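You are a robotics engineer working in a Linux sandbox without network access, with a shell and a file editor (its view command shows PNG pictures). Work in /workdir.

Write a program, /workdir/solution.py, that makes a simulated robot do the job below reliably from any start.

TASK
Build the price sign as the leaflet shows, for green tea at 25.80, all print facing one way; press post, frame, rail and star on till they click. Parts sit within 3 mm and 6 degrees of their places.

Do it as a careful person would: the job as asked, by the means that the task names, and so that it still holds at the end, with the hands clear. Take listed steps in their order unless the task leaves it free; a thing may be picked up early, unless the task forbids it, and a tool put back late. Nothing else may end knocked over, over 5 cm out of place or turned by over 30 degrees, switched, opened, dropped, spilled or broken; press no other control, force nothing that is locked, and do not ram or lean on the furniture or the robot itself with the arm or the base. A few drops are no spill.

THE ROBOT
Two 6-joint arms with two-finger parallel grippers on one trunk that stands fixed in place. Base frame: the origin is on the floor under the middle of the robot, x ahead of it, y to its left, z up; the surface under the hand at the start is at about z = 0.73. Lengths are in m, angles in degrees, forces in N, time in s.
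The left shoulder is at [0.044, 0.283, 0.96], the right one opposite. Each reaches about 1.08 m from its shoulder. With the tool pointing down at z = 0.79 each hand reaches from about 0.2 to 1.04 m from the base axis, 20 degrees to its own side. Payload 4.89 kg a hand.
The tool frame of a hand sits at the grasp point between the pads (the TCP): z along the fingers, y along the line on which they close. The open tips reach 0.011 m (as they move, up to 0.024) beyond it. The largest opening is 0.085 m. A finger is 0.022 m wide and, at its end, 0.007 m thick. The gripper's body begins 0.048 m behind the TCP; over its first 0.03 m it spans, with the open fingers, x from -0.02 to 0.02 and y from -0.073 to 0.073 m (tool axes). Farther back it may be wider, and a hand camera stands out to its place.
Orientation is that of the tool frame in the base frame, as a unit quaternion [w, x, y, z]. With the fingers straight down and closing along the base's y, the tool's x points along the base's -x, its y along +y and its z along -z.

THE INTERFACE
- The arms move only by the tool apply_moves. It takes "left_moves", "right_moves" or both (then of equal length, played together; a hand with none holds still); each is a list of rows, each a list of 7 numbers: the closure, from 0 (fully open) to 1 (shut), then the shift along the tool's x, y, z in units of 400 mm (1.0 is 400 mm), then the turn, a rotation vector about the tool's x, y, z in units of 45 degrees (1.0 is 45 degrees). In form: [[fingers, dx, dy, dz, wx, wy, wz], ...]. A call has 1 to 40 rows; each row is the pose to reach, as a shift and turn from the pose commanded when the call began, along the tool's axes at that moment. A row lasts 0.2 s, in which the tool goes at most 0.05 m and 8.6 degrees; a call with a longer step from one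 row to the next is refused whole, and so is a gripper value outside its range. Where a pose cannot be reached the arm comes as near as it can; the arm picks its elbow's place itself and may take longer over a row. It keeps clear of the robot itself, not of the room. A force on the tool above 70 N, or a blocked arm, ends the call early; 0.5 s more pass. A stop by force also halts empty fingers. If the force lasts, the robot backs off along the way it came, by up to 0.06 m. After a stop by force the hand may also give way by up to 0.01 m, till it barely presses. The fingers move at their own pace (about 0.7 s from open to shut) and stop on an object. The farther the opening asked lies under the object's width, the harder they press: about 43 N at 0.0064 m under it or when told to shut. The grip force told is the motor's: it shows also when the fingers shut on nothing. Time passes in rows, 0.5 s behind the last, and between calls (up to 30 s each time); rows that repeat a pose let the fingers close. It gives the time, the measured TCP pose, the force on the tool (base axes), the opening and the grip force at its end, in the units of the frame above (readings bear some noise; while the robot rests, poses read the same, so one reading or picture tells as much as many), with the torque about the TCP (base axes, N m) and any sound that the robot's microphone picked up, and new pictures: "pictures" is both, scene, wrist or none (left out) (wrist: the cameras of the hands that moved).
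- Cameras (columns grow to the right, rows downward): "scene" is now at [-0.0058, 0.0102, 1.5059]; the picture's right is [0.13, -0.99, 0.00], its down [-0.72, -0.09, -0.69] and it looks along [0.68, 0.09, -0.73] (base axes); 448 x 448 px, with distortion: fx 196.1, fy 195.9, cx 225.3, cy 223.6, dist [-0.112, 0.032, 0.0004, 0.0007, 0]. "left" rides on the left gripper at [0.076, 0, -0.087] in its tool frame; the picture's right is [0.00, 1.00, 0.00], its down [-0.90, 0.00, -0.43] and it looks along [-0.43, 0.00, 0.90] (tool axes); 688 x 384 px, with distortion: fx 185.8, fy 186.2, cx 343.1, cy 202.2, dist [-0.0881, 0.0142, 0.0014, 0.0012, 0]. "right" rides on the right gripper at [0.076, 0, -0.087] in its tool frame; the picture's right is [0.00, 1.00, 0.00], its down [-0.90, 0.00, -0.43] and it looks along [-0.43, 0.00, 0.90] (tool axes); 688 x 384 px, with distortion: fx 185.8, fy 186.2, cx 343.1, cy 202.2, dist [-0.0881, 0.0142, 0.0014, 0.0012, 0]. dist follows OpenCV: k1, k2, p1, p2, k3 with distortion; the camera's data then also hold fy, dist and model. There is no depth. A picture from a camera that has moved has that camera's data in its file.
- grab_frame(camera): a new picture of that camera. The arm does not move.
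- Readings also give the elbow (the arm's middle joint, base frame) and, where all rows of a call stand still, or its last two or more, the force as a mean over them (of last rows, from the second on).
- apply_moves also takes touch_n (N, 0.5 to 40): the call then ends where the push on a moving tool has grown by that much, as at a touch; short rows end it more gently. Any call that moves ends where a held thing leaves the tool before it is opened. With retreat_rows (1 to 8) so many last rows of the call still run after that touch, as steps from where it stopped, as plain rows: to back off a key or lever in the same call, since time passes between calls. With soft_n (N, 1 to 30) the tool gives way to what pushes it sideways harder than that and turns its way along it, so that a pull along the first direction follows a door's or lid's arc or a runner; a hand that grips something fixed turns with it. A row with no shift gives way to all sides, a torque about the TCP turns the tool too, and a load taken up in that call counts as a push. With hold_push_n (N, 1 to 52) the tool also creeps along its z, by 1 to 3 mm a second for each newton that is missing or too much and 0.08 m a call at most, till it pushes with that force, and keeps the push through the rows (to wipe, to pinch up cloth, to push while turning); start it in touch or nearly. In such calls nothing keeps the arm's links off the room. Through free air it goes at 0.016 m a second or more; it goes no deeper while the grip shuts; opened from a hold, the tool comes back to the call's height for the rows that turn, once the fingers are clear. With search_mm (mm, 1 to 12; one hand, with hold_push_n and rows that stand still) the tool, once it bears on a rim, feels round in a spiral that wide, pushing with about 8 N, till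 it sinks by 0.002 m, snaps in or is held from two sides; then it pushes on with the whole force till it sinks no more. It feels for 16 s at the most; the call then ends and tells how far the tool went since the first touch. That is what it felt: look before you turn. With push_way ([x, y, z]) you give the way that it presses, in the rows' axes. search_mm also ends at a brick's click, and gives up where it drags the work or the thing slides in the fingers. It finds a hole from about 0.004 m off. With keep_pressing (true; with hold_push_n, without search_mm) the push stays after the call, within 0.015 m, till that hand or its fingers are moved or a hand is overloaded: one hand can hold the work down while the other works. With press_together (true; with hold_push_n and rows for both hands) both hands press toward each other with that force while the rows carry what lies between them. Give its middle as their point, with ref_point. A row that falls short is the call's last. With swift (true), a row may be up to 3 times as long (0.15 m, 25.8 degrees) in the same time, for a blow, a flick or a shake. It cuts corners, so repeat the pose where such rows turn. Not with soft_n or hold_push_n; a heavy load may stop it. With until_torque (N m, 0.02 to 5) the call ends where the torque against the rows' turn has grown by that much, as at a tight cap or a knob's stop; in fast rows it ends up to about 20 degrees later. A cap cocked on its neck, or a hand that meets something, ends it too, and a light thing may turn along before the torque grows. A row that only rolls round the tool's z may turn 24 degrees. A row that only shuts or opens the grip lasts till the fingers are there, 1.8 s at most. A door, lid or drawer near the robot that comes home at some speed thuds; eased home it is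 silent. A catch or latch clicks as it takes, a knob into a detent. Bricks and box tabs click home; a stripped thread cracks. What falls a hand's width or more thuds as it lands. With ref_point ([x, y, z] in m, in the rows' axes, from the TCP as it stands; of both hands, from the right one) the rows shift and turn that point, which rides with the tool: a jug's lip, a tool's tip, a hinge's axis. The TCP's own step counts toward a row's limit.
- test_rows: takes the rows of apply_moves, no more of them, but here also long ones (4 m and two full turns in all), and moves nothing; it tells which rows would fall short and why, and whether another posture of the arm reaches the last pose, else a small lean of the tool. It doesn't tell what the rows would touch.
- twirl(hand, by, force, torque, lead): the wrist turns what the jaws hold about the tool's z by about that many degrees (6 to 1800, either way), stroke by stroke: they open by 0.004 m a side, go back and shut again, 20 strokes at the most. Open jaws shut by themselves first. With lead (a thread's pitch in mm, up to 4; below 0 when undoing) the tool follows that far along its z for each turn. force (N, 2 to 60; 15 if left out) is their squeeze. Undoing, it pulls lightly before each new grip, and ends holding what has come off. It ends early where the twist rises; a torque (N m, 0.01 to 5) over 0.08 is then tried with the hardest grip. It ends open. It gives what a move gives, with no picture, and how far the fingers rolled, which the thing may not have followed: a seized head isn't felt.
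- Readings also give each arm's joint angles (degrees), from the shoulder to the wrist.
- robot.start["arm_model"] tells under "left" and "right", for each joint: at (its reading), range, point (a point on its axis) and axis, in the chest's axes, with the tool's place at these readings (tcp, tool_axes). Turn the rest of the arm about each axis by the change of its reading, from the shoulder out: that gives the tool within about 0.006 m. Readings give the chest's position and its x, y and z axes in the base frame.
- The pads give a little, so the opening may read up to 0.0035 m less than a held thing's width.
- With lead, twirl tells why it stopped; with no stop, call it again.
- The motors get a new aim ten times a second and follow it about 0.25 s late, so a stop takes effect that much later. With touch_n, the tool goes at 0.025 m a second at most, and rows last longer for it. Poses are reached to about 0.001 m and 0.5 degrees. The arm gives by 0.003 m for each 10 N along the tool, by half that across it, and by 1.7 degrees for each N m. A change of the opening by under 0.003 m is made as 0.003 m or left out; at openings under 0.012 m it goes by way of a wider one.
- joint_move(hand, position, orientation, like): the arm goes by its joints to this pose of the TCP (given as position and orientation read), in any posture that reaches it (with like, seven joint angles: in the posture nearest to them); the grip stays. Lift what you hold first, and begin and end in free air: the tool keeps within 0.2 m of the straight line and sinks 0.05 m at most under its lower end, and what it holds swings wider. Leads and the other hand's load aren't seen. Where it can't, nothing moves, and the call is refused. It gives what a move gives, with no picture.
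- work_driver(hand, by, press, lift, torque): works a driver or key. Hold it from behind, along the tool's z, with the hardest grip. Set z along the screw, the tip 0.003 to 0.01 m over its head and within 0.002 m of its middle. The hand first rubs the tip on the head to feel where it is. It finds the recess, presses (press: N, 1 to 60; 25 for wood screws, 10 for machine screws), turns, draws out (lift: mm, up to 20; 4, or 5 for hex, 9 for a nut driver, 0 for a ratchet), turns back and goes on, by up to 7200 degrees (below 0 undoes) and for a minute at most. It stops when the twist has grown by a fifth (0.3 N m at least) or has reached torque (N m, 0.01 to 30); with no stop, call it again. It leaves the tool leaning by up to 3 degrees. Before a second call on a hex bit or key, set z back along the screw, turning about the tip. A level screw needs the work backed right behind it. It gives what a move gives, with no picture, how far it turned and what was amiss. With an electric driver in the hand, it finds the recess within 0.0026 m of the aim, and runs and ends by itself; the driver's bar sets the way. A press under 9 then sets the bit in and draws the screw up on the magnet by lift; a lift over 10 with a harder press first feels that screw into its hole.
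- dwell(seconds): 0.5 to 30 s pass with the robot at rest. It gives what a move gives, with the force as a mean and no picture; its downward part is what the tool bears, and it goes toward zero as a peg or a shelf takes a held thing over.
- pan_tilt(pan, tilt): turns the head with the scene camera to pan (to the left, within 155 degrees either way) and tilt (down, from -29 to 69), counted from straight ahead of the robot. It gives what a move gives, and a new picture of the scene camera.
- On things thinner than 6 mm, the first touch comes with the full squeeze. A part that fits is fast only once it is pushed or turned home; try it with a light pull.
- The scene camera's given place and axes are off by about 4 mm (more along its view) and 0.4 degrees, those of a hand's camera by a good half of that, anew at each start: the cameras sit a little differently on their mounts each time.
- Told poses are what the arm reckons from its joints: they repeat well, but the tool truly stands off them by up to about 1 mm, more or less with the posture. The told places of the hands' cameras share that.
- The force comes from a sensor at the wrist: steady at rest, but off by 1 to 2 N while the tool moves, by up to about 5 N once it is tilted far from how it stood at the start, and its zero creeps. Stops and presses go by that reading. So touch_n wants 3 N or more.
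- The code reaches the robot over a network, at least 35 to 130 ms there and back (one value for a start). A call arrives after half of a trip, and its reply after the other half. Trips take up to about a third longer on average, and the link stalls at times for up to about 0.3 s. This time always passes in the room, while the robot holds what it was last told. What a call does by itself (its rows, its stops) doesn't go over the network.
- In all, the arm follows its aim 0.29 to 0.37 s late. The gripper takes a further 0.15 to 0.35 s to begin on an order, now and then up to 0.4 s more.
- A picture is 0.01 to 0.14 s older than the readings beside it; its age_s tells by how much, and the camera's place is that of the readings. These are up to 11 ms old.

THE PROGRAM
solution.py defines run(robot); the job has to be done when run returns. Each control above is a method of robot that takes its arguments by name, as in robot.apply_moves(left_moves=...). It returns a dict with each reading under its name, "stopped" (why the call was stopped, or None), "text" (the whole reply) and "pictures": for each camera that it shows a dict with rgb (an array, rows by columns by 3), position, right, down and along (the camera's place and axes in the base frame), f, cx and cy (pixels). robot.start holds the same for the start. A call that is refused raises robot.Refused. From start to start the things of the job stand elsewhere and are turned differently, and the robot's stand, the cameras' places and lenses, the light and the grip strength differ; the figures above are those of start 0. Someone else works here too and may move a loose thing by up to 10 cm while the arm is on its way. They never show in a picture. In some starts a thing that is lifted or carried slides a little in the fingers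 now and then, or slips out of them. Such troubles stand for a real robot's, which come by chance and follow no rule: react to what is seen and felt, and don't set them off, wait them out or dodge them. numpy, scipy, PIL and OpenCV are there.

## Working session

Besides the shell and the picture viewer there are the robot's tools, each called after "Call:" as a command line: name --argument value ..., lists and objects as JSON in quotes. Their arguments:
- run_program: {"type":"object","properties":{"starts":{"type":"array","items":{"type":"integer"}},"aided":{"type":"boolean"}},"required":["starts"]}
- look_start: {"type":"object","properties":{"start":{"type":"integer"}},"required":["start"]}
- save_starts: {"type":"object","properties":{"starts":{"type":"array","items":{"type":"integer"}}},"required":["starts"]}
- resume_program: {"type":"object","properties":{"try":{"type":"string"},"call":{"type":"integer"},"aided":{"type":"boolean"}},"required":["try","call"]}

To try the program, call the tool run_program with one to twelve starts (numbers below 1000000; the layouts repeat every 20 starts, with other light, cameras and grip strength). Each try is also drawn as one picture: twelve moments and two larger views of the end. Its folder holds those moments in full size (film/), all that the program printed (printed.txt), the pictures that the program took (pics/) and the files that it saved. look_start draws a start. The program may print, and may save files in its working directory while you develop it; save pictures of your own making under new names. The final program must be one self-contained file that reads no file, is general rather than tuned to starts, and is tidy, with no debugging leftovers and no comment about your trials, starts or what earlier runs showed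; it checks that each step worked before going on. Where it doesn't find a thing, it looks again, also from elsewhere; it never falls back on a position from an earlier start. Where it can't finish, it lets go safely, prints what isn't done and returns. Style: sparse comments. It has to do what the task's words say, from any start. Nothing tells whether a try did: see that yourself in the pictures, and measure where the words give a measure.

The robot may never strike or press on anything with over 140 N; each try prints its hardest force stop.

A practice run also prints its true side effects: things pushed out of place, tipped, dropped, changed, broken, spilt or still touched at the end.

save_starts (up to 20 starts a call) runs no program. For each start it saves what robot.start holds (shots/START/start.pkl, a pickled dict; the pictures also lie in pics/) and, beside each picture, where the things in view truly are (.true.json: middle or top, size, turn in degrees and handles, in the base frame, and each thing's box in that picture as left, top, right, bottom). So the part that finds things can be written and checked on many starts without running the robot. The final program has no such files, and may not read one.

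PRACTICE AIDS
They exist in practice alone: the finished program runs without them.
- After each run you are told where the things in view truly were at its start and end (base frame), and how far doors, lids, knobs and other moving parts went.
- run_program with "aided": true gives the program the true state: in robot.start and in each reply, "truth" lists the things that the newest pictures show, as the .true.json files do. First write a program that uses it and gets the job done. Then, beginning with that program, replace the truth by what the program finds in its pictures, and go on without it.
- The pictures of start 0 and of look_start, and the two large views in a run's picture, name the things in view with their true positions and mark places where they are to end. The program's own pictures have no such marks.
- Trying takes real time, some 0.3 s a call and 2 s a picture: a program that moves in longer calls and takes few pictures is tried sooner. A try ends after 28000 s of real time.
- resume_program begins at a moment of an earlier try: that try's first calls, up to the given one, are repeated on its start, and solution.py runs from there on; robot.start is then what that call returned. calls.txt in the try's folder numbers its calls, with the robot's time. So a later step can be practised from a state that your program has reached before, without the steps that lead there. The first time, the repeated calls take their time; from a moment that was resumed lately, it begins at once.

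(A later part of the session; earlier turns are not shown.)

View /workdir/v/a.png

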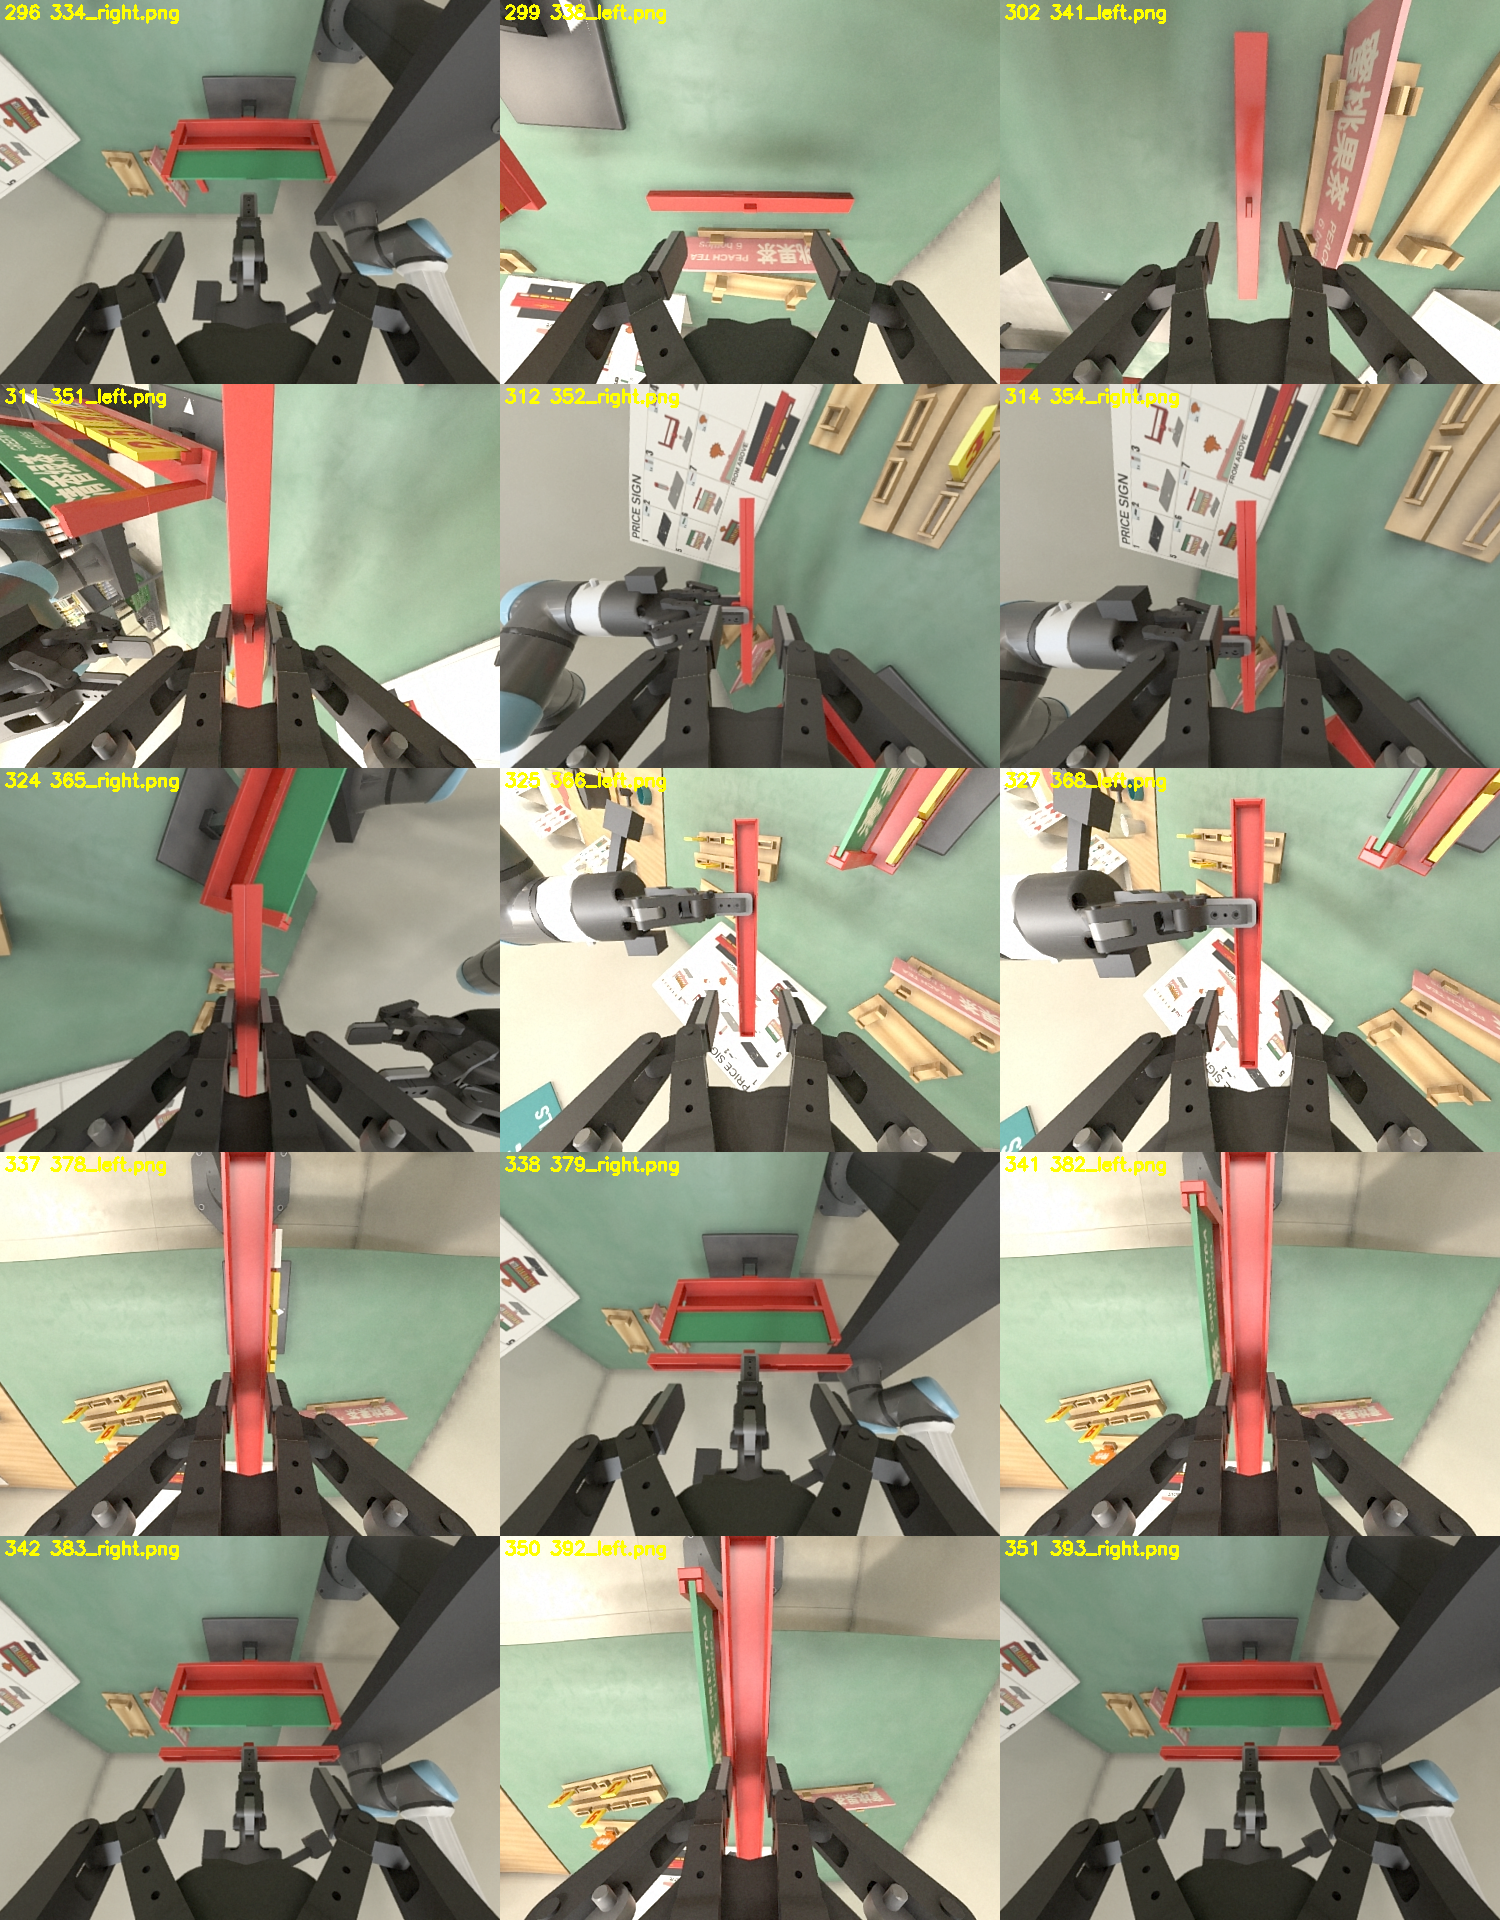

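```bash
cd /workdir && grep -n "tab_side" -r src/; sed -n '/^def tab_side/,/^def [a-z_]*(/p' src/c_vision.py; sed -n 245,370p src/g_job.py
```

```text
src/g_job.py:182:            self.poses[name] = tab_side(self.poses[name], views, self.standing([name]))
src/f_bench.py:54:def tab_side(T, views, others):
src/f_bench.py:151:        return tab_side(T, views, known) if name == "rail" else T
                self.nudge(name)
            raise Trouble(f"no way to take the {name}")
        hand, grip, width = plan
        self.fingers(hand, width)
        self.travel(hand, self.poses[name] @ grip.approach @ shift(z=-BACK_OFF))
        view, others = self.look(hand), self.standing([name], True)
        if fit(THINGS[name].shape, self.poses[name], [view], leeway(3, 3, 2, 2, 2, 3), others, 10.0, False)[1][0] < 0.6 * SEEN:
            if not again % 2:
                raise Trouble(f"the {name} is not where it was")
        self.refit(name, views + [view], leeway(2, 2, 2, 1.5, 1.5, 2), ends=False)
        self.pinch(name, hand, grip, width)
        self.slots.pop(name, None)
        clearance, T = self.gauge(hand), self.tool[hand]
        rise = max((0.035, 0.02, 0.008), key=lambda d: min(clearance(raised(T, d)), 0.003)) if name in self.stray else 0.035
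        self.line(hand, raised(T, rise), 0.01)
        return hand

    def let_go(self, hand):
        name = self.held[hand][0]
        self.poses[name] = self.carried(hand)
        self.held[hand] = None
        self.fingers(hand, self.width[hand] + 0.009)
        self.line(hand, self.tool[hand] @ shift(z=-BACK_OFF), 0.015)

    def set_down(self, hand, target):
        name, grip = self.held[hand]
        self.travel(hand, raised(target @ grip, 0.04))
        self.line(hand, raised(target @ grip, 0.022), 0.01)
        self.line(hand, raised(target @ grip, -0.008), 0.004, touch_n=6)
        self.let_go(hand)
        self.poses[name] = target

    def open_spots(self):
        """Points of the table, in reach of both hands, that have little standing near them."""
        spots = np.stack(np.meshgrid(np.arange(max(self.area[0, 0] + 0.13, 0.38), 0.72, 0.02),
                                     np.arange(-0.3, 0.31, 0.02), [TABLE]), -1).reshape(-1, 3)
        room = np.minimum(self.standing().distance(spots + [0, 0, 0.03]), 0.12) - 0.1 * np.abs(spots[:, 1])
        chosen = []
        for spot in spots[np.argsort(-room)]:
            if len(chosen) < 3 and all(np.linalg.norm(spot - other) > 0.12 for other in chosen):
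                chosen.append(spot)
        return chosen

    def put_away(self, hand, targets=()):
        """Sets down what the hand holds: at one of the targets, or else on an open part of the table."""
        (name, grip), targets = self.held[hand], list(targets)
        for spot, yaw in itertools.product(self.open_spots(), (0, 90, -90, 45, -45)):
            T = turn("z", yaw) @ DOWN @ inv(grip)
            points = apply(T, THINGS[name].skin)
            targets.append(shift(*spot - [*points[:, :2].mean(0), min(points[:, 2].min(), -tip(0) - 0.002)]) @ T)
        clearance = self.gauge(hand)
        for target in targets:
            above = raised(target @ grip, 0.04)
            if (self.delivers(hand, name, grip, self.width[hand], [target], 0.04) and clearance(above) > 0.01
                    and self.route(hand, above)):
                return self.set_down(hand, target)
        raise Trouble(f"no place to set the {name} down")

    def meet(self, hand, partners, width):
        """Brings the held part over open table, such that the other hand, so far open, can reach one of these
        poses relative to it. Gives the number of that pose, or None."""
        (name, grip), other = self.held[hand], OTHER[hand]
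        self.park(other)
        places = [raised(shift(*spot), height) for spot in self.open_spots() for height in (0.16, 0.25, 0.34)]
        centred, options = shift(*-THINGS[name].skin.mean(0)), []
        for (k, partner), R in itertools.product(enumerate(partners), ATTITUDES):
            ways = np.array([R @ grip[:3, 2], R @ partner[:3, 2]])
            if ways[:, 2].max() < 0.3 and ways[:, 0].min() > -0.5 and SIDE[hand] * (ways[0, 1] - ways[1, 1]) < 0.3:
                for P in (place @ pose(R=R) @ centred for place in places):
                    cost = self.strain(hand, P @ grip) + self.strain(other, P @ partner) + ways.sum(0) @ (-0.3, 0, 0.7)
                    options.append((cost + 2 * abs(P[1, 3]) + 2 * P[2, 3] + 0.1 * k, k, P))
        mine, theirs, failures = self.gauge(hand), self.gauge(other, width), 0
        backs = [shift(z=-d) for d in (0, BACK_OFF, 2 * BACK_OFF)]
        for _, k, P in cheapest(options)[:400]:
            if all(mine(P @ grip @ B) > 0.03 and theirs(P @ partners[k] @ B) > 0.025 for B in backs):
                beside = self.gauge(other, width, [name], P @ grip)
                if all(beside(P @ partners[k] @ B) > 0.004 for B in backs):
                    if self.reaches(hand, P @ grip):
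                        self.fingers(other, width)
                        return k
                    failures += 1
                    if failures > 3:
                        break
        return None

    def measure(self, hand, views):
        """Finds how the held part sits in the hand."""
        name = self.held[hand][0]
        pads, found = self.tool[hand] @ shift(z=tip(self.width[hand]) - 0.008), []
        for angle in (0, 12, -12, 25, -25, 45, -45):
            start = pads @ turn("y", angle) @ inv(pads) @ self.carried(hand)
            found.append((self.refit(name, views, leeway(4, 4, 4, 4, 4, 4), start, False) - abs(angle) / 300, self.poses[name]))
            if found[0][0] > 0.45:
                break
        quality, self.poses[name] = max(found, key=lambda f: f[0])
        if not quality > 0:
            raise Trouble(f"the {name} does not show in the hand")
        self.held[hand] = (name, inv(self.poses[name]) @ self.tool[hand])

    def show_print(self, hand, again):
        """Holds a part up to the other hand's camera, to learn which way round it is."""
        name, other = self.held[hand][0], OTHER[hand]
        face = FRONTS[name][0]
        distance = 0.16 + 0.2 * np.ptp(face, axis=0).max()
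        for side in np.roll([90, -90], again):
            looks = [pose(face.mean(0)) @ turn("x", side) @ aimed((0, 0, 0), distance, yaw, pitch)
                     for pitch in (20, -20, 40, -38) for yaw in (0, 90, 180, 270)]
            own = hand_boxes(self.width[hand]).at(self.held[hand][1])
            looks = [T for T in looks if np.mean(own.hits((T @ MOUNT)[:3, 3], face[::7]) > 1) > 0.5
                     and own.distance(apply(T, hand_boxes(OPEN).skin(0.01))).min() > 0.015][:10]
            k = self.meet(hand, looks, OPEN) if name in self.unread else None
            if k is not None:
                self.travel(other, self.carried(hand) @ looks[k])
                view = self.look(other)
                self.measure(hand, [view, self.look(hand)])
                self.read_print(name, [view])
                self.held[hand] = (name, inv(self.poses[name]) @ self.tool[hand])

    def hand_over(self, hand, targets, rise):
        """Passes the held part to the other hand, in a final grip or in one from which it can be passed back."""
        (name, grip), other = self.held[hand], OTHER[hand]
        gap = lambda g: room_between(grip, self.width[hand], g)
        options = [(g.cost - 100 * min(gap(g), 0.02), g) for g in self.final_grips(other, name, targets, rise) if gap(g) > 0.005]
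        grips = [g for _, g in cheapest(options)]
        if not grips:
            finals = self.final_grips(hand, name, targets, rise)
```

```bash
cd /workdir && cat src/c_vision.py
```

```text
# ---------------------------------------------------------------- pictures

ENDLESS = 9.0
AT_EDGES = {"metal": "mirror", "white": "pale", "yellow": "ochre"}


def ramp(x, low, high):
    return np.clip((x - low) / (high - low), 0, 1)


def likeness(rgb, colour):
    """How much each pixel looks like the named colour, from 0 to 1."""
    r, g, b = (rgb[..., k] + 3.0 for k in range(3))
    if colour == "red":
        return ramp(g / r, 0.68, 0.5) * ramp((g - b) / r, 0.22, 0.14)
    if colour == "orange":
        return ramp(g / r - 0.06 * ramp(r, 130, 180), 0.74, 0.64) * ramp((g - b) / r, 0.12, 0.2)
    if colour == "pink":
        return ramp(g / r, 0.48, 0.58) * ramp(g / r, 0.86, 0.78) * ramp((g - b) / r, 0.17, 0.11)
    if colour == "yellow":
        return ramp(g / r, 0.66, 0.76) * ramp(g / r, 1.3, 1.15) * ramp(b / g, 0.66, 0.56)
    if colour == "ochre":
        return np.maximum(likeness(rgb, "yellow"), ramp(g / r, 0.5, 0.58) * ramp(b / g, 0.42, 0.3))
    if colour == "wood":
        return ramp(g / r, 0.68, 0.75) * ramp(g / r, 1.0, 0.93) * ramp(b / g, 0.5, 0.6) * ramp(b / g, 0.88, 0.81)
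    if colour == "green":
        return ramp(g / r, 1.36, 1.55)
    if colour == "table":
        return ramp(g / r, 1.06, 1.13) * ramp(g / r, 1.65, 1.5) * ramp(g / b, 1.05, 1.13)
    if colour == "metal":
        return ramp(g / r, 0.84, 0.91) * ramp(g / r, 1.22, 1.11) * ramp(b / g, 0.62, 0.72)
    if colour == "mirror":
        return ramp(g / r, 0.8, 0.9)
    if colour == "pale":
        return ramp(g / r, 0.72, 0.84) * ramp(g / r, 1.2, 1.1) * ramp(b / g, 0.62, 0.73) * ramp(g, 25, 45)
    if colour == "ivory":
        return likeness(rgb, "pale") * ramp(g, 62, 82) * ramp(b / g - 0.08 * ramp(g, 110, 170), 0.91, 0.88)
    grey = ramp(g / r, 0.8, 0.88) * ramp(g / r, 1.17, 1.09) * ramp(b / g, 0.78, 0.86)
    if colour == "black":
        return np.maximum(grey * ramp(g, 180, 135), ramp(np.maximum(r, g), 45, 32))
    return grey * ramp(g, *{"white": (35, 60), "paper": (70, 120), "bright": (135, 175)}[colour])


def table_tint(rgb):
    """Gains that give the table top its usual colour and brightness, if enough of it shows."""
    small = cv2.resize(rgb.astype(np.float32), None, fx=0.125, fy=0.125, interpolation=cv2.INTER_AREA)
    top = small[likeness(small, "table") > 0.5]
    if len(top) < 0.06 * small[..., 0].size:
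        return None
    return np.array([76.0, 95.0, 75.0]) / np.median(top, axis=0)


class View:
    """A picture with its camera's pose, and the boxes of the hands that hide parts of it."""

    def __init__(self, picture, T, hand=None, tool=None, hidden=None, gains=1.0):
        self.rgb = cv2.GaussianBlur((picture["rgb"] * gains).astype(np.float32), (0, 0), 0.6)
        self.f = np.array([picture["f"], picture["fy"]])
        self.centre = np.array([picture["cx"], picture["cy"]])
        self.dist = np.array(picture["dist"], float)
        self.T, self.hand, self.tool, self.hidden = T, hand, tool, hidden or Boxes()
        self.size = np.array(self.rgb.shape[1::-1])

    def pixels(self, points):
        """Pixels of points given in the camera's frame."""
        z = np.maximum(points[..., 2], 0.005)
        x, y = points[..., 0] / z, points[..., 1] / z
        k1, k2, p1, p2, k3 = self.dist.tolist()
        rr = np.minimum(x * x + y * y, 100)
        d = 1 + rr * (k1 + rr * (k2 + rr * k3))
        return np.stack([x * d + 2 * p1 * x * y + p2 * (rr + 2 * x * x),
                         y * d + p1 * (rr + 2 * y * y) + 2 * p2 * x * y], -1) * self.f + self.centre

    def project(self, points):
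        return self.pixels(apply(inv(self.T), points))

    def within(self, uv, margin=2):
        return np.all((uv > margin) & (uv < self.size - 1 - margin), axis=-1)

    def cover(self, boxes, blind):
        """For each pixel the height of the tallest box that it shows; the hands and the blind boxes count as endless."""
        heights = np.zeros(self.rgb.shape[:2], np.float32)
        blind = Boxes.join([self.hidden, blind])
        tops = np.r_[boxes.c[:, 2] + (np.abs(boxes.R[:, 2]) * boxes.h).sum(1), np.full(len(blind.c), ENDLESS)]
        boxes = Boxes.join([boxes, blind]).at(inv(self.T))
        for k in np.argsort(tops):
            box = boxes.pick([k])
            points = box.skin(max(0.03, box.h.max() / 3))
            points = points[points[:, 2] > 0.3 * np.linalg.norm(points[:, :2], axis=1)]
            if len(points) > 2 and box.distance(np.zeros((1, 3)))[0] > 0.005:
                cv2.fillConvexPoly(heights, cv2.convexHull(self.pixels(points).round().astype(np.int32)), float(tops[k]))
        return heights


def sample(image, uv):
    flat = np.clip(uv.reshape(-1, 2), -10, 5000).astype(np.float32)
    n = len(flat)
    flat = np.concatenate([flat, np.zeros((-n % 256 or 256, 2), np.float32)]).reshape(-1, 256, 2)
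    out = cv2.remap(image, flat, None, cv2.INTER_LINEAR, borderMode=cv2.BORDER_REPLICATE)
    return out.reshape(-1, *image.shape[2:])[:n].reshape(*uv.shape[:-1], *image.shape[2:])


class Edges:
    """A shape's edge points that one view shows, each with the picture's edges found across it."""

    def __init__(self, view, shape, C, others, reach):
        eye = inv(C)[:3, 3]
        towards = unit(eye - shape.p)
        f1, f2 = (shape.n1 * towards).sum(1), (shape.n2 * towards).sum(1)
        uv = view.pixels(apply(C, shape.p))
        i = np.flatnonzero((np.maximum(f1, f2) > 0.02) & view.within(uv, 4))
        proud = shape.p[i] + 0.0003 * (shape.n1[i] + shape.n2[i])
        blockers = Boxes.join([shape.boxes, Boxes.join([others, view.hidden]).at(inv(C) @ inv(view.T))])
        seen = blockers.hits(eye, proud) > 1
        i, proud = i[seen], proud[seen]
        along = view.pixels(apply(C, shape.p[i] + 0.001 * shape.t[i])) - uv[i]
        scale = np.linalg.norm(along, axis=1)
        along = unit(along)
        n = along[:, ::-1] * [1, -1]
        n *= np.where(((view.pixels(apply(C, proud)) - uv[i]) * n).sum(1) < 0, -1, 1)[:, None]
        self.index, self.p, self.uv, self.n, self.view = i, shape.p[i], uv[i], n, view
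        self.crosswise = np.abs(shape.t[i, np.ptp(shape.p, axis=0).argmax()]) < 0.7
        depth = np.linalg.norm(eye - self.p, axis=1)
        beyond = self.p + unit(np.cross(shape.t[i], towards[i])) * (depth * 2 / view.f[0])[:, None] * np.sign(
            (np.cross(shape.t[i], towards[i]) * (shape.n1[i] + shape.n2[i])).sum(1))[:, None]
        self.outline = (np.minimum(f1, f2)[i] < 0.02) & np.isinf(shape.boxes.hits(eye, beyond))
        self.weight = np.where(self.outline, 1.0, 0.5) * np.clip(scale / 0.35, 0.1, 1)
        self.trust = np.minimum(depth / 0.17, 1) ** 2
        if len(i):
            self._search(shape.tint[i], along, reach)

    def _search(self, tint, along, reach):
        steps = np.arange(-reach - 2.5, reach + 2.6, 0.5)
        line = self.uv[:, None] + steps[None, :, None] * self.n[:, None]
        rgb = sum(sample(self.view.rgb, line + k * along[:, None]) for k in (-1, 0, 1)) / 3
        like = np.zeros(line.shape[:2])
        for colour in set(tint):
            like[tint == colour] = likeness(rgb[tint == colour], AT_EDGES.get(colour, colour))
        slope = np.linalg.norm(rgb[:, 5:-3] - rgb[:, 3:-5], axis=2)
        inner, outer = like[:, 1:-9], like[:, 9:-1]
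        a, b, c = slope[:, :-2], slope[:, 1:-1], slope[:, 2:]
        self.offset = steps[5:-5] + 0.25 * np.clip((a - c) / np.minimum(a - 2 * b + c, -1e-6), -1, 1)
        unlike = 1 - np.select([tint == "metal", tint == "white"], [0.15, 0.3], 0.7)[:, None] * outer
        fits = np.where(self.outline[:, None], inner * unlike, 0.5 * (inner + outer))
        self.strength = ((b >= a) & (b > c)) * ramp(b, 3, 16) * fits

    def residuals(self, C):
        return ((self.view.pixels(apply(C, self.p)) - self.uv) * self.n).sum(1)

    def match(self, now, sigma):
        """For each point the likeliest edge's offset and its weight."""
        w = self.strength * np.exp(-0.5 * ((self.offset - now[:, None]) / sigma) ** 2)
        k = w.argmax(1)
        rows = np.arange(len(k))
        return self.offset[rows, k], w[rows, k]

    def quality(self, C, ends):
        """The share of the outline that the picture bears out, if asked with its ends counted apart.
        It is nan if little of the outline shows."""
        base = self.outline * self.weight
        if base.sum() < 4:
            return np.nan
        w = self.match(self.residuals(C), 0.9)[1]
        whole = (base * w).sum() / base.sum()
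        base = base * self.crosswise * ends
        return min(whole, 1.3 * ((base * w).sum() + 2 * whole) / (base.sum() + 2))


def adjust(items, spread, others=None, reach=8.0, start=None, ends=True):
    """Fits parameters with this prior spread. Items: (view, shape, parameters -> shape's pose in the camera).
    Gives the parameters and each item's quality."""
    spread = np.array(spread, float)
    x = np.zeros(len(spread)) if start is None else start
    for sigmas in (np.geomspace(reach / 1.5, 1.5, 6), (1.5, 1.2, 1.0, 0.8, 0.7, 0.7)):
        sets = []
        for view, shape, f in items:
            rest = [s.boxes.at(v.T @ g(x)) for v, s, g in items if v is view and s is not shape]
            sets.append((Edges(view, shape, f(x), Boxes.join(rest + [others or Boxes()]), np.ceil(2 * sigmas[0])), f))
        shown = [(e, f) for e, f in sets if len(e.p)]
        if not shown:
            break
        J = np.concatenate([np.stack([(e.residuals(f(x + d)) - e.residuals(f(x))) / 1e-5
                                      for d in 1e-5 * np.eye(len(x))], 1) for e, f in shown])
        base = np.concatenate([e.trust * e.weight / max(e.weight.sum() / 40, 1) for e, _ in shown])
        for sigma in sigmas:
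            now = [e.residuals(f(x)) for e, f in shown]
            goal, w = (np.concatenate(a) for a in zip(*(e.match(r, sigma) for (e, _), r in zip(shown, now))))
            W = base * w / (1.5 * sigma) ** 2
            H = J.T @ (J * W[:, None]) + np.diag(spread ** -2.0)
            x = x + np.linalg.solve(H, J.T @ (W * (goal - np.concatenate(now))) - x / spread ** 2)
    return x, np.array([e.quality(f(x), ends) for e, f in sets])


def leeway(*spread):
    """A spread in mm and degrees as one in m and radians."""
    return np.r_[np.array(spread[:3]) * MM, np.radians(spread[3:])]


def mean(qualities):
    shown = qualities[~np.isnan(qualities)]
    return shown.mean() if len(shown) else 0.0


def better_half(qualities):
    shown = np.sort(qualities[~np.isnan(qualities)])
    return mean(shown[len(shown) // 2:])


def fit(shape, T, views, spread, others=None, reach=8.0, ends=True):
    """Moves a shape from about T to where the views show it. The spread is in base axes."""
    pivot = pose(apply(T, shape.p.mean(0)))
    rest = inv(pivot) @ T
    x, quality = adjust([(v, shape, lambda x, C=inv(v.T) @ pivot: C @ twist(x) @ rest) for v in views],
                        spread, others, reach, ends=ends)
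    return pivot @ twist(x) @ rest, quality


def spaced(points, n):
    """Picks n points that lie far apart."""
    chosen = [int(np.linalg.norm(points - points.mean(0), axis=1).argmin())]
    gap = np.full(len(points), np.inf)
    for _ in range(min(n, len(points)) - 1):
        gap = np.minimum(gap, np.linalg.norm(points - points[chosen[-1]], axis=1))
        chosen.append(int(gap.argmax()))
    return points[chosen]


def probes(thing, stance):
    """Points that have each of a thing's colours, and points round it that have not: (colour, points, weight)."""
    out = []
    solid = thing.solid.at(stance)
    for colour, weight in thing.colours.items():
        own = thing.shape.boxes.pick(thing.shape.colours == colour) if len(thing.colours) > 1 else thing.solid
        own = own.at(stance)
        inside = Boxes(own.c, np.maximum(own.h - 0.004, 1e-4), own.R).skin(0.005)
        rest = thing.shape.boxes.pick(thing.shape.colours != colour).at(stance)
        if len(thing.colours) > 1 and len(rest.c):
            inside = inside[rest.distance(inside + [0, 0, 0.012]) > 0.004]
        around = own.grown(0.014).skin(0.008)
        column = around[:, None] + np.arange(-0.16, 0.16, 0.008)[:, None] * [0, 0, 1]
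        free = (solid if len(thing.colours) == 1 else own).distance(column.reshape(-1, 3))
        around = around[(free.reshape(len(around), -1).min(1) > 0.011) & (around[:, 2] > 0)]
        out += [(colour, spaced(p, 30), w) for p, w in ((inside, weight), (around, -0.7 * weight)) if len(p)]
    return out


class Survey:
    """Colours in the space over a patch of the table, as several views agree on them."""

    STEP = 0.004

    def __init__(self, views, area, table, scenery):
        self.views, self.table, self.scenery = views, table, scenery
        self.x, self.y = (np.arange(a - 0.16, b + 0.16, self.STEP) for a, b in area)
        self.maps, self.levels = {}, {}

    def masks(self, colour):
        """For each view the colour's likeness, and the height under which known things may hide it."""
        if colour not in self.maps:
            solid, blind = (Boxes.join(thing.solid.at(T) for thing, T in self.scenery if (colour in thing.looks) == alike)
                            for alike in (False, True))
            self.maps[colour] = [np.dstack([likeness(v.rgb, colour), v.cover(solid, blind.grown(0.003))]).astype(np.float32)
                                 for v in self.views]
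        return self.maps[colour]

    def votes(self, colour, k):
        """For each cell of a level: how many views show the colour there, and how many see it at all."""
        z = TABLE + k * self.STEP
        points = np.stack(np.meshgrid(self.x, self.y, [z], indexing="ij"), -1)[:, :, 0]
        found = np.array([cv2.remap(m, v.project(points).astype(np.float32), None, cv2.INTER_NEAREST, borderValue=(0, ENDLESS))
                          for v, m in zip(self.views, self.masks(colour))])
        seen = found[..., 1] < z + 0.002
        return (found[..., 0] * seen).sum(0), seen.sum(0)

    def level(self, colour, k):
        if (colour, k) not in self.levels:
            shown, seen = self.votes(colour, k)
            self.levels[colour, k] = shown / (seen + 0.3)
        return self.levels[colour, k]

    def candidates(self, thing, stances, headings, count):
        """The likeliest poses of a thing, as (score, pose)."""
        pad = int(0.16 / self.STEP)
        nx, ny = len(self.x) - 2 * pad, len(self.y) - 2 * pad
        size = np.linalg.norm(thing.skin - thing.skin.mean(0), axis=1).max()
        found = []
        for stance in stances:
            groups = probes(thing, stance)
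            for yaw in np.arange(*headings, 4.0 if size > 0.08 else 10.0):
                score = np.zeros((nx, ny), np.float32)
                for colour, points, weight in groups:
                    cells = np.round(apply(turn("z", yaw), points) / self.STEP).astype(int)
                    cells = cells[np.abs(cells[:, :2]).max(1) <= pad]
                    total = np.zeros_like(score)
                    for i, j, k in cells:
                        total += self.level(colour, k)[pad + i:pad + i + nx, pad + j:pad + j + ny]
                    score += total * (weight / max(len(cells), 1))
                extent = apply(turn("z", yaw) @ stance, thing.skin)
                on_x, on_y = ((a[pad:-pad] + e.min() > low - 0.03) & (a[pad:-pad] + e.max() < high + 0.03)
                              for a, e, (low, high) in zip((self.x, self.y), extent.T, self.table))
                score[~np.outer(on_x, on_y)] = -1
                for _ in range(2):
                    i, j = np.unravel_index(score.argmax(), score.shape)
                    place = shift(self.x[pad + i], self.y[pad + j], TABLE)
                    found.append((float(score[i, j]), place @ turn("z", yaw) @ stance))
                    score[max(i - 8, 0):i + 9, max(j - 8, 0):j + 9] = -1
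        return distinct(found, count)

    def blobs(self, colour, size):
        """The points of the two likeliest lumps of a colour that no known thing accounts for."""
        agreed = np.dstack([2.6 * shown - 1.6 * seen for shown, seen in (self.votes(colour, k) for k in range(64))]) - 1.2
        on_x, on_y = ((a > low - 0.02) & (a < high + 0.02) for a, (low, high) in zip((self.x, self.y), self.table))
        cells = np.argwhere((agreed > 0) & np.outer(on_x, on_y)[..., None])
        points = cells * self.STEP + [self.x[0], self.y[0], TABLE]
        weight = ndimage.uniform_filter(np.maximum(agreed, 0), 5)[tuple(cells.T)] / (1 + cells[:, 2] / 20)
        for _ in range(2):
            if len(points) > 10:
                near = np.linalg.norm(points - points[weight.argmax()], axis=1) < size
                yield points[near & (weight > 0.15 * weight.max())]
                points, weight = points[~near], weight[~near]

    def silhouettes(self, colour, blob):
        """For each view: what may hide a blob, each pixel's way to its colour, and pixels all over it."""
        for v, m in zip(self.views, self.masks(colour)):
            mask = m[..., 0] > 0.5
            if colour in ("yellow", "orange"):
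                mask = ndimage.binary_erosion(ndimage.binary_fill_holes(mask))
            else:
                mask = ndimage.binary_opening(mask, np.ones((4, 4))) if colour == "ivory" else mask
                mask = ndimage.binary_closing(mask, np.ones((7, 7)))
            labels = ndimage.label(mask & (m[..., 1] < ENDLESS))[0]
            uv = v.project(blob)
            met = np.bincount(labels[tuple(uv[v.within(uv)].astype(int).T[::-1])], minlength=1)
            pixels = np.argwhere(np.isin(labels, 1 + np.flatnonzero(met[1:] > 0.03 * len(blob))))[:, ::-1]
            if len(pixels) > 12:
                way = ndimage.distance_transform_edt(~mask, return_distances=False, return_indices=True) - np.indices(mask.shape)
                yield v, m[..., 1], np.dstack(way[::-1]), spaced(pixels, 40)

    def tumbled(self, thing, colour, count):
        """Poses in any attitude whose silhouettes match a colour in the pictures, as (score, pose)."""
        points = spaced(thing.solid.skin(0.004), 160)
        centre, found = points.mean(0), []
        points = points - centre
        spacing = np.sort(np.linalg.norm(points - points[:, None], axis=2), axis=1)[:, 1].mean()
        for blob in self.blobs(colour, 1.5 * np.linalg.norm(points, axis=1).max()):
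            shots = list(self.silhouettes(colour, blob))
            R = Rotation.random(160, random_state=0).as_matrix()
            t = np.tile(blob.mean(0), (len(R), 1))
            for k in range(36 * (len(shots) > 1)):
                P = points @ R.transpose(0, 2, 1) + t[:, None]
                pull, weight, error = (sum(a) for a in zip(*(silhouette_pull(P, spacing, *shot) for shot in shots)))
                if k == 35:
                    found += [(1 - e / len(shots) / 0.004, pose(p - r @ centre, r)) for e, p, r in zip(error, t, R)]
                keep = np.argsort(error)[:160 if k < 14 else 50]
                R, t = rigid_fit(points, (P + pull / (weight[..., None] + 0.02))[keep], weight[keep] + 0.02)
                t[:, 2] = np.maximum(t[:, 2], TABLE - (R[:, 2] @ points.T).min(1))
        return distinct(found, count)


def silhouette_pull(P, spacing, view, cover, way, pixels):
    """For each set of model points in P: the shifts that would bring them into one view's silhouette and spread
    them over it, the weights of these shifts, and the misfit."""
    uv = view.project(P).astype(np.float32)
    column, row = np.moveaxis(np.clip(uv.round(), 0, view.size - 1).astype(int), -1, 0)
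    scale = np.linalg.norm(P - view.T[:3, 3], axis=2) / view.f[0]
    miss = way[row, column] * (view.within(uv) & (cover[row, column] < P[..., 2] + 0.002))[..., None] * scale[..., None]
    size = np.linalg.norm(miss, axis=2)
    pull, weight = miss * (1 / (1 + size / 0.02))[..., None], (size > 0) / (1 + size / 0.02)
    pixels, sets = pixels.astype(np.float32), np.arange(len(P))[:, None]
    nearest = ((uv * uv).sum(2)[:, None] - 2 * pixels @ uv.transpose(0, 2, 1)).argmin(2)
    gap = (pixels - uv[sets, nearest]) * scale[sets, nearest, None]
    bare = np.maximum(np.linalg.norm(gap, axis=2) - 0.5 * spacing, 0)
    share = 3 * (bare > 0) / (1 + bare / 0.02)
    np.add.at(pull, (sets, nearest), unit(gap) * (bare * share)[..., None])
    np.add.at(weight, (sets, nearest), share)
    return pull @ view.T[:3, :2].T, weight, np.minimum(size, 0.02).mean(1) + np.minimum(bare, 0.02).mean(1)


def rigid_fit(points, goals, weight):
    """For each set of goals the turn and shift that take the points nearest to them."""
    weight = (weight / weight.sum(1, keepdims=True))[..., None]
    a, b = (weight * points).sum(1), (weight * goals).sum(1)
    u, _, vt = np.linalg.svd((goals - b[:, None]).transpose(0, 2, 1) @ (weight * (points - a[:, None])))
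    u[:, :, 2] *= np.linalg.det(u @ vt)[:, None]
    return u @ vt, b - (u @ vt @ a[..., None])[..., 0]


def distinct(found, count):
    """The best of these (score, pose) pairs whose poses differ."""
    best = []
    for score, T in sorted(found, key=lambda f: -f[0]):
        if len(best) < count and all(d > 0.02 or a > 17 for d, a in (apart(T, B) for _, B in best)):
            best.append((score, T))
    return best
```

```bash
cd /workdir && cat dev.py; cat replay.py; sed -n 120,150p src/b_parts.py; grep -l "tab_side" t*.py
```

```text
import glob,pickle,json,time,sys
src=''.join(open(f).read() for f in sorted(glob.glob('/workdir/'+__import__('os').environ.get('SRC','src')+'/[a-y]_*.py')))
exec(compile(src,'src','exec'),globals())
np.set_printoptions(precision=4,suppress=True,linewidth=170)
def lean(T): return np.degrees(np.arccos(np.clip(T[2, 2], -1, 1)))
def q2T(p,q): return pose(p,Rotation.from_quat([q[1],q[2],q[3],q[0]]).as_matrix())
def picT(p):
    u,_,vt=np.linalg.svd(np.array([p['right'],p['down'],p['along']]).T); return pose(p['position'],u@vt)
def ldv(f,hand='left',corr=np.eye(4)):
    d=pickle.load(open(f,'rb')); p=d['pic']; l=d['last']
    tool=q2T(l[hand+'_position'],l[hand+'_orientation'])
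    hid=hand_boxes(l[hand+'_width']).at(tool) if 'hand_boxes' in globals() else None
    v=View(p,picT(p)@corr,hand,tool,hid); v.raw=p['rgb']; v.truth=d['truth']; return v
def draw(v,things,sc=3,crop=None,gam=0.7,boxes=None,pad=15,sets=None):
    im=cv2.resize((255*(getattr(v,'raw',v.rgb)/255.)**gam).astype(np.uint8),None,fx=sc,fy=sc,interpolation=cv2.INTER_CUBIC)
    al=[]
    for s,T in things:
        e=Edges(v,s,inv(v.T)@T,Boxes(),2); al.append(e.uv)
        _,w=e.match(np.zeros(len(e.p)),0.7) if len(e.p) else (0,[])
        for uv,o,ww in zip(e.uv,e.outline,w):
            cv2.circle(im,tuple(np.round(((uv+.5)*sc-.5)*8).astype(int)),8,((0,255,255) if o else (255,255,0)) if ww>0.25 else (0,0,255),-1,cv2.LINE_AA,3)
    if boxes is not None:
        for c,h,R in zip(boxes.c,boxes.h,boxes.R):
            for k in range(3):
                t,a,b=np.roll(np.eye(3),-k,axis=0)
                for n in (a+b,a-b,b-a,-a-b):
                    P=c+(h*(n+np.linspace(-1,1,12)[:,None]*t))@R.T
                    P=P[apply(inv(v.T),P)[:,2]>0.01]
                    if len(P)>1: cv2.polylines(im,[np.clip((v.project(P)+.5)*sc-.5,-9000,9000).astype(np.int32)],False,(255,0,255),1)
    if crop=='auto':
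        a=np.concatenate(al)
        crop=[*np.maximum(a.min(0)-pad,0),*(a.max(0)+pad)] if len(a) else None
    if crop is not None: im=im[int(crop[1]*sc):int(crop[3]*sc),int(crop[0]*sc):int(crop[2]*sc)]
    return im
def sheet(ims,name='a',W=1600):
    rows=[[]]
    for i in ims:
        i=i[:,:W]
        if sum(j.shape[1]+4 for j in rows[-1])+i.shape[1]>W and rows[-1]: rows.append([])
        rows[-1].append(i)
    out=[]
    for r in rows:
        H=max(i.shape[0] for i in r)+4; a=np.hstack([cv2.copyMakeBorder(i,0,H-i.shape[0],0,4,0) for i in r]); out.append(a)
    W=max(a.shape[1] for a in out)
    cv2.imwrite(f'/workdir/v/{name}.png',np.vstack([cv2.copyMakeBorder(a,0,0,0,W-a.shape[1],0) for a in out])[:,:,::-1])
def edge_report(shape,items,minn=6):
    # per straight edge: best shift along its two normals, in mm
    keys={}
    for v,C in items:
        e=Edges(v,shape,C,Boxes(),3)
        if not len(e.p): continue
        g,w=e.match(np.zeros(len(e.p)),1.2)
        for j,i in enumerate(e.index):
            p=shape.p[i]; t=shape.t[i]; k=(tuple(np.round((p-t*(p@t))*1000,1)+0.),tuple(np.round(t,2)+0.))
            J=[((v.pixels(apply(C,p+1e-3*n))-e.uv[j])@e.n[j]) for n in (shape.n1[i],shape.n2[i])]
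            keys.setdefault(k,[shape.n1[i],shape.n2[i],[]])[2].append((*J,g[j],w[j]))
    for k,(n1,n2,r) in sorted(keys.items(),key=lambda a:(a[0][1],a[0][0])):
        r=np.array(r); w=r[:,3]
        if w.sum()<minn: continue
        H=r[:,:2].T@(r[:,:2]*w[:,None])+np.eye(2)*0.3; d=np.linalg.solve(H,r[:,:2].T@(w*r[:,2])); sd=np.sqrt(np.diag(np.linalg.inv(H)))*0.6
        print('xyz'[int(np.argmax(np.abs(k[1])))],np.array(k[0]),'->',np.round(np.array(k[0])+d[0]*n1+d[1]*n2,1),'sd',np.round(np.abs(sd[0]*n1+sd[1]*n2),1),'n',int(w.sum()),'/',len(w))
def rect(v,T,ax,val,ur,vr,res=0.25,gam=0.7,tick=10,flip=False):
    # plane of T's frame: ax = 'xz' etc, the third coordinate = val (mm)
    a=np.arange(ur[0],ur[1],res); b=np.arange(vr[1],vr[0],-res)
    P=np.full((len(b),len(a),3),float(val)); P[...,'xyz'.index(ax[0])]=a[None]; P[...,'xyz'.index(ax[1])]=b[:,None]
    m=v.project(apply(T,P*MM)).astype(np.float32)
    im=cv2.remap((255*(getattr(v,'raw',v.rgb)/255.)**gam).astype(np.uint8),m[...,0],m[...,1],cv2.INTER_CUBIC)
    if tick:
        for u in np.arange(np.ceil(ur[0]/tick)*tick,ur[1],tick):
            x=int(round((u-ur[0])/res))
            if u%(2*tick)==0 or tick/res>30: cv2.putText(im,'%d'%u,(x-8,10),0,0.35,(255,255,0),1)
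            for w in np.arange(np.ceil(vr[0]/tick)*tick,vr[1],tick):
                y=int(round((vr[1]-w)/res)); cv2.drawMarker(im,(x,y),(0,255,255),0,3)
        for w in np.arange(np.ceil(vr[0]/tick)*tick,vr[1],tick): cv2.putText(im,'%d'%w,(0,int((vr[1]-w)/res)+3),0,0.35,(255,255,0),1)
    return im
def rawfit(shape,T,vs,spread=[.003]*3+[.02]*3,reach=8,others=None):
    x,q,C,_=adjust([(v,shape,(lambda x,v=v: inv(v.T)@T@twist(x))) for v in vs],spread,others,reach); return T@twist(x),q
def mkview(d):
    v=View.__new__(View); v.__dict__.update(d); b=Boxes(); b.__dict__.update(d['hidden']); v.hidden=b; v.rgb=v.rgb.astype(np.float32); return v
def ldsurvey(f):
    vs,ext=pickle.load(open(f,'rb')); return [mkview(d) for d in vs],ext
NAMES={'foot':'sign foot','post':'sign post','frame':'sign frame','rail':'top rail','card':'green tea card','star':'orange star','full rack':'tile rack','tile rack':'tile rack','star rack':'post rack','card rack':'card rack','frame rest':'frame rest',
 '2':'figure two tile','5':'figure five tile','8':'figure eight tile','0':'figure zero tile','3':'figure three tile','6':'figure six tile','9':'figure nine tile','.':'point tile','yuan':'white currency tile'}
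def centre(name,T):
    b=THINGS[name].solid; lo,hi=(b.c-b.h).min(0),(b.c+b.h).max(0); return apply(T,(lo+hi)/2)
def _stream(f):
    with open(f,'rb') as h:
        while True:
            try: yield pickle.load(h)
            except EOFError: return
class _Views(dict):
    def __getitem__(s,n):
        d=dict.__getitem__(s,n)
        if isinstance(d,dict):
            raw=cv2.imdecode(d['raw'],1); d=mkview(dict(d,raw=raw,rgb=cv2.GaussianBlur((raw*d['gains']).astype(np.float32),(0,0),0.6))); s[n]=d
        return d
def ldrun(d): return _Views({v['n']:v for v in _stream(f'/workdir/runs/{d}/views.pkl')})
def ldfits(d): return list(_stream(f'/workdir/runs/{d}/fits.pkl'))
def ldjob(d,tag,start=None):
    class R: pass
    R.start=pickle.load(open(f'/workdir/shots/{int(d.split("start")[1])%20}/start.pkl','rb'))
    j=Job(R); _,_,st=pickle.load(open(f'/workdir/runs/{d}/state_{tag}.pkl','rb')); room=st.pop('room'); vars(j).update(st); vars(j.room).update(room); return j
def six(T): return np.round(untwist(T)*np.r_[[1e3]*3,[57.3]*3],2)
def showfit(run,ns,sc=3,name='a',pad=25,which=-1):
    V=ldrun(run); F=ldfits(run); ims=[]
    for n in ns:
        fs=[f for f in F if any(i[0]==n for i in f)]
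        v=V[n]
        ims.append(draw(v,[(THINGS[nm].shape,v.T@C) for k,nm,_,C in fs[which] if k==n],sc,'auto',pad=pad) if fs else draw(v,[],1))
    sheet(ims,name)
# replay.py run start : the survey of a try, from its saved pictures
import sys,glob,json,pickle,time,resource,faulthandler,os
faulthandler.enable()
import numpy as np, cv2
sys.path.insert(0,'runs/'+sys.argv[1]) if os.environ.get('OLD') else None
import solution as S
class Done(Exception): pass
class R:
    Refused=KeyError
    def __init__(s):
        s.start=pickle.load(open('shots/%s/start.pkl'%sys.argv[2],'rb'))
        s.files=[f for f in sorted(glob.glob('runs/%s/pics/*.png'%sys.argv[1])) if '/000_' not in f]
        s.tool={}
    def apply_moves(s,**k):
        h='left' if 'left_moves' in k else 'right'; r=np.array(k[h+'_moves'][-1])
        T=job.tool[h]@S.twist(r[1:]*np.repeat([0.4,np.pi/4],3)); x,y,z,w=S.Rotation.from_matrix(T[:3,:3]).as_quat()
        return {h+'_position':T[:3,3],h+'_orientation':[w,x,y,z],h+'_width':0.085,h+'_contact_force':[0,0,0],'stopped':None}
    def grab_frame(s,camera):
        if not s.files: raise Done
        f=s.files.pop(0); assert camera in f,(camera,f)
        return {'pictures':{camera:dict(json.load(open(f[:-3]+'json')),rgb=cv2.imread(f)[:,:,::-1].copy())}}
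job=S.Job(R())
old=S.Bench.search
def search(s,name,*a,**k):
    t=time.time(); T=old(s,name,*a,**k)
    print(name,None if T is None else T[:3,3].round(3),'%.1fs'%(time.time()-t),'peak %d MB'%(resource.getrusage(0).ru_maxrss/1024),flush=True); return T
S.Bench.search=search
print('start peak %d MB'%(resource.getrusage(0).ru_maxrss/1024))
try: job.survey()
except Done: print('wants more pictures')
print(job.area)
        "leaflet": Thing(Shape(sheet, step=8), {"paper": 1.0}, headings=FACING,
                         solid=[(-210, 210, 0, 20, 0, 297)]),
    }
    things["leaflet"].stances = [mm(z=4) @ turn("x", -30)]
    things["frame"].stances += [mm(z=8) @ turn("y", a) for a in (-10, 10)]
    things["post"].stances = [mm(z=h) @ turn("y", a) @ mm(z=-37.5) for h, a in (
        (10, 90), (20, 90), (20, 72), (20, 108), (38, 55), (38, 125), (40, 90), (37.5, 0), (37.5, 180))]
    for mark in PRICE + ("3", "6", "9"):
        row = tile_row(mark)
        things[mark] = Thing(Shape([row], step=2.5), {row[6]: 1.0}, ())
    return things


def front(y, face, patch):
    """Points all over a part's front, and which of them lie in its printed patch. Both are spans in x and z."""
    x, z = (a.ravel() for a in np.meshgrid(np.linspace(*face[:2], 40), np.linspace(*face[2:], 40)))
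    printed = (x > patch[0]) & (x < patch[1]) & (z > patch[2]) & (z < patch[3])
    return np.c_[x, np.full(len(x), y), z] * MM, printed


THINGS = make_things()
FRONTS = {**{mark: front(-3, (-15, 15, 3, 57), (-11, 11, 14, 55)) for mark in PRICE},
          ".": front(-3, (-4.5, 4.5, 3, 57), (-5, 5, 14, 25)),
          "card": front(-2, (-115, 115, 4, 52), (-102, 13, 9, 46)),
          "star": front(-3, (-24, 24, 26, 55), (-18, 18, 30, 51))}
```

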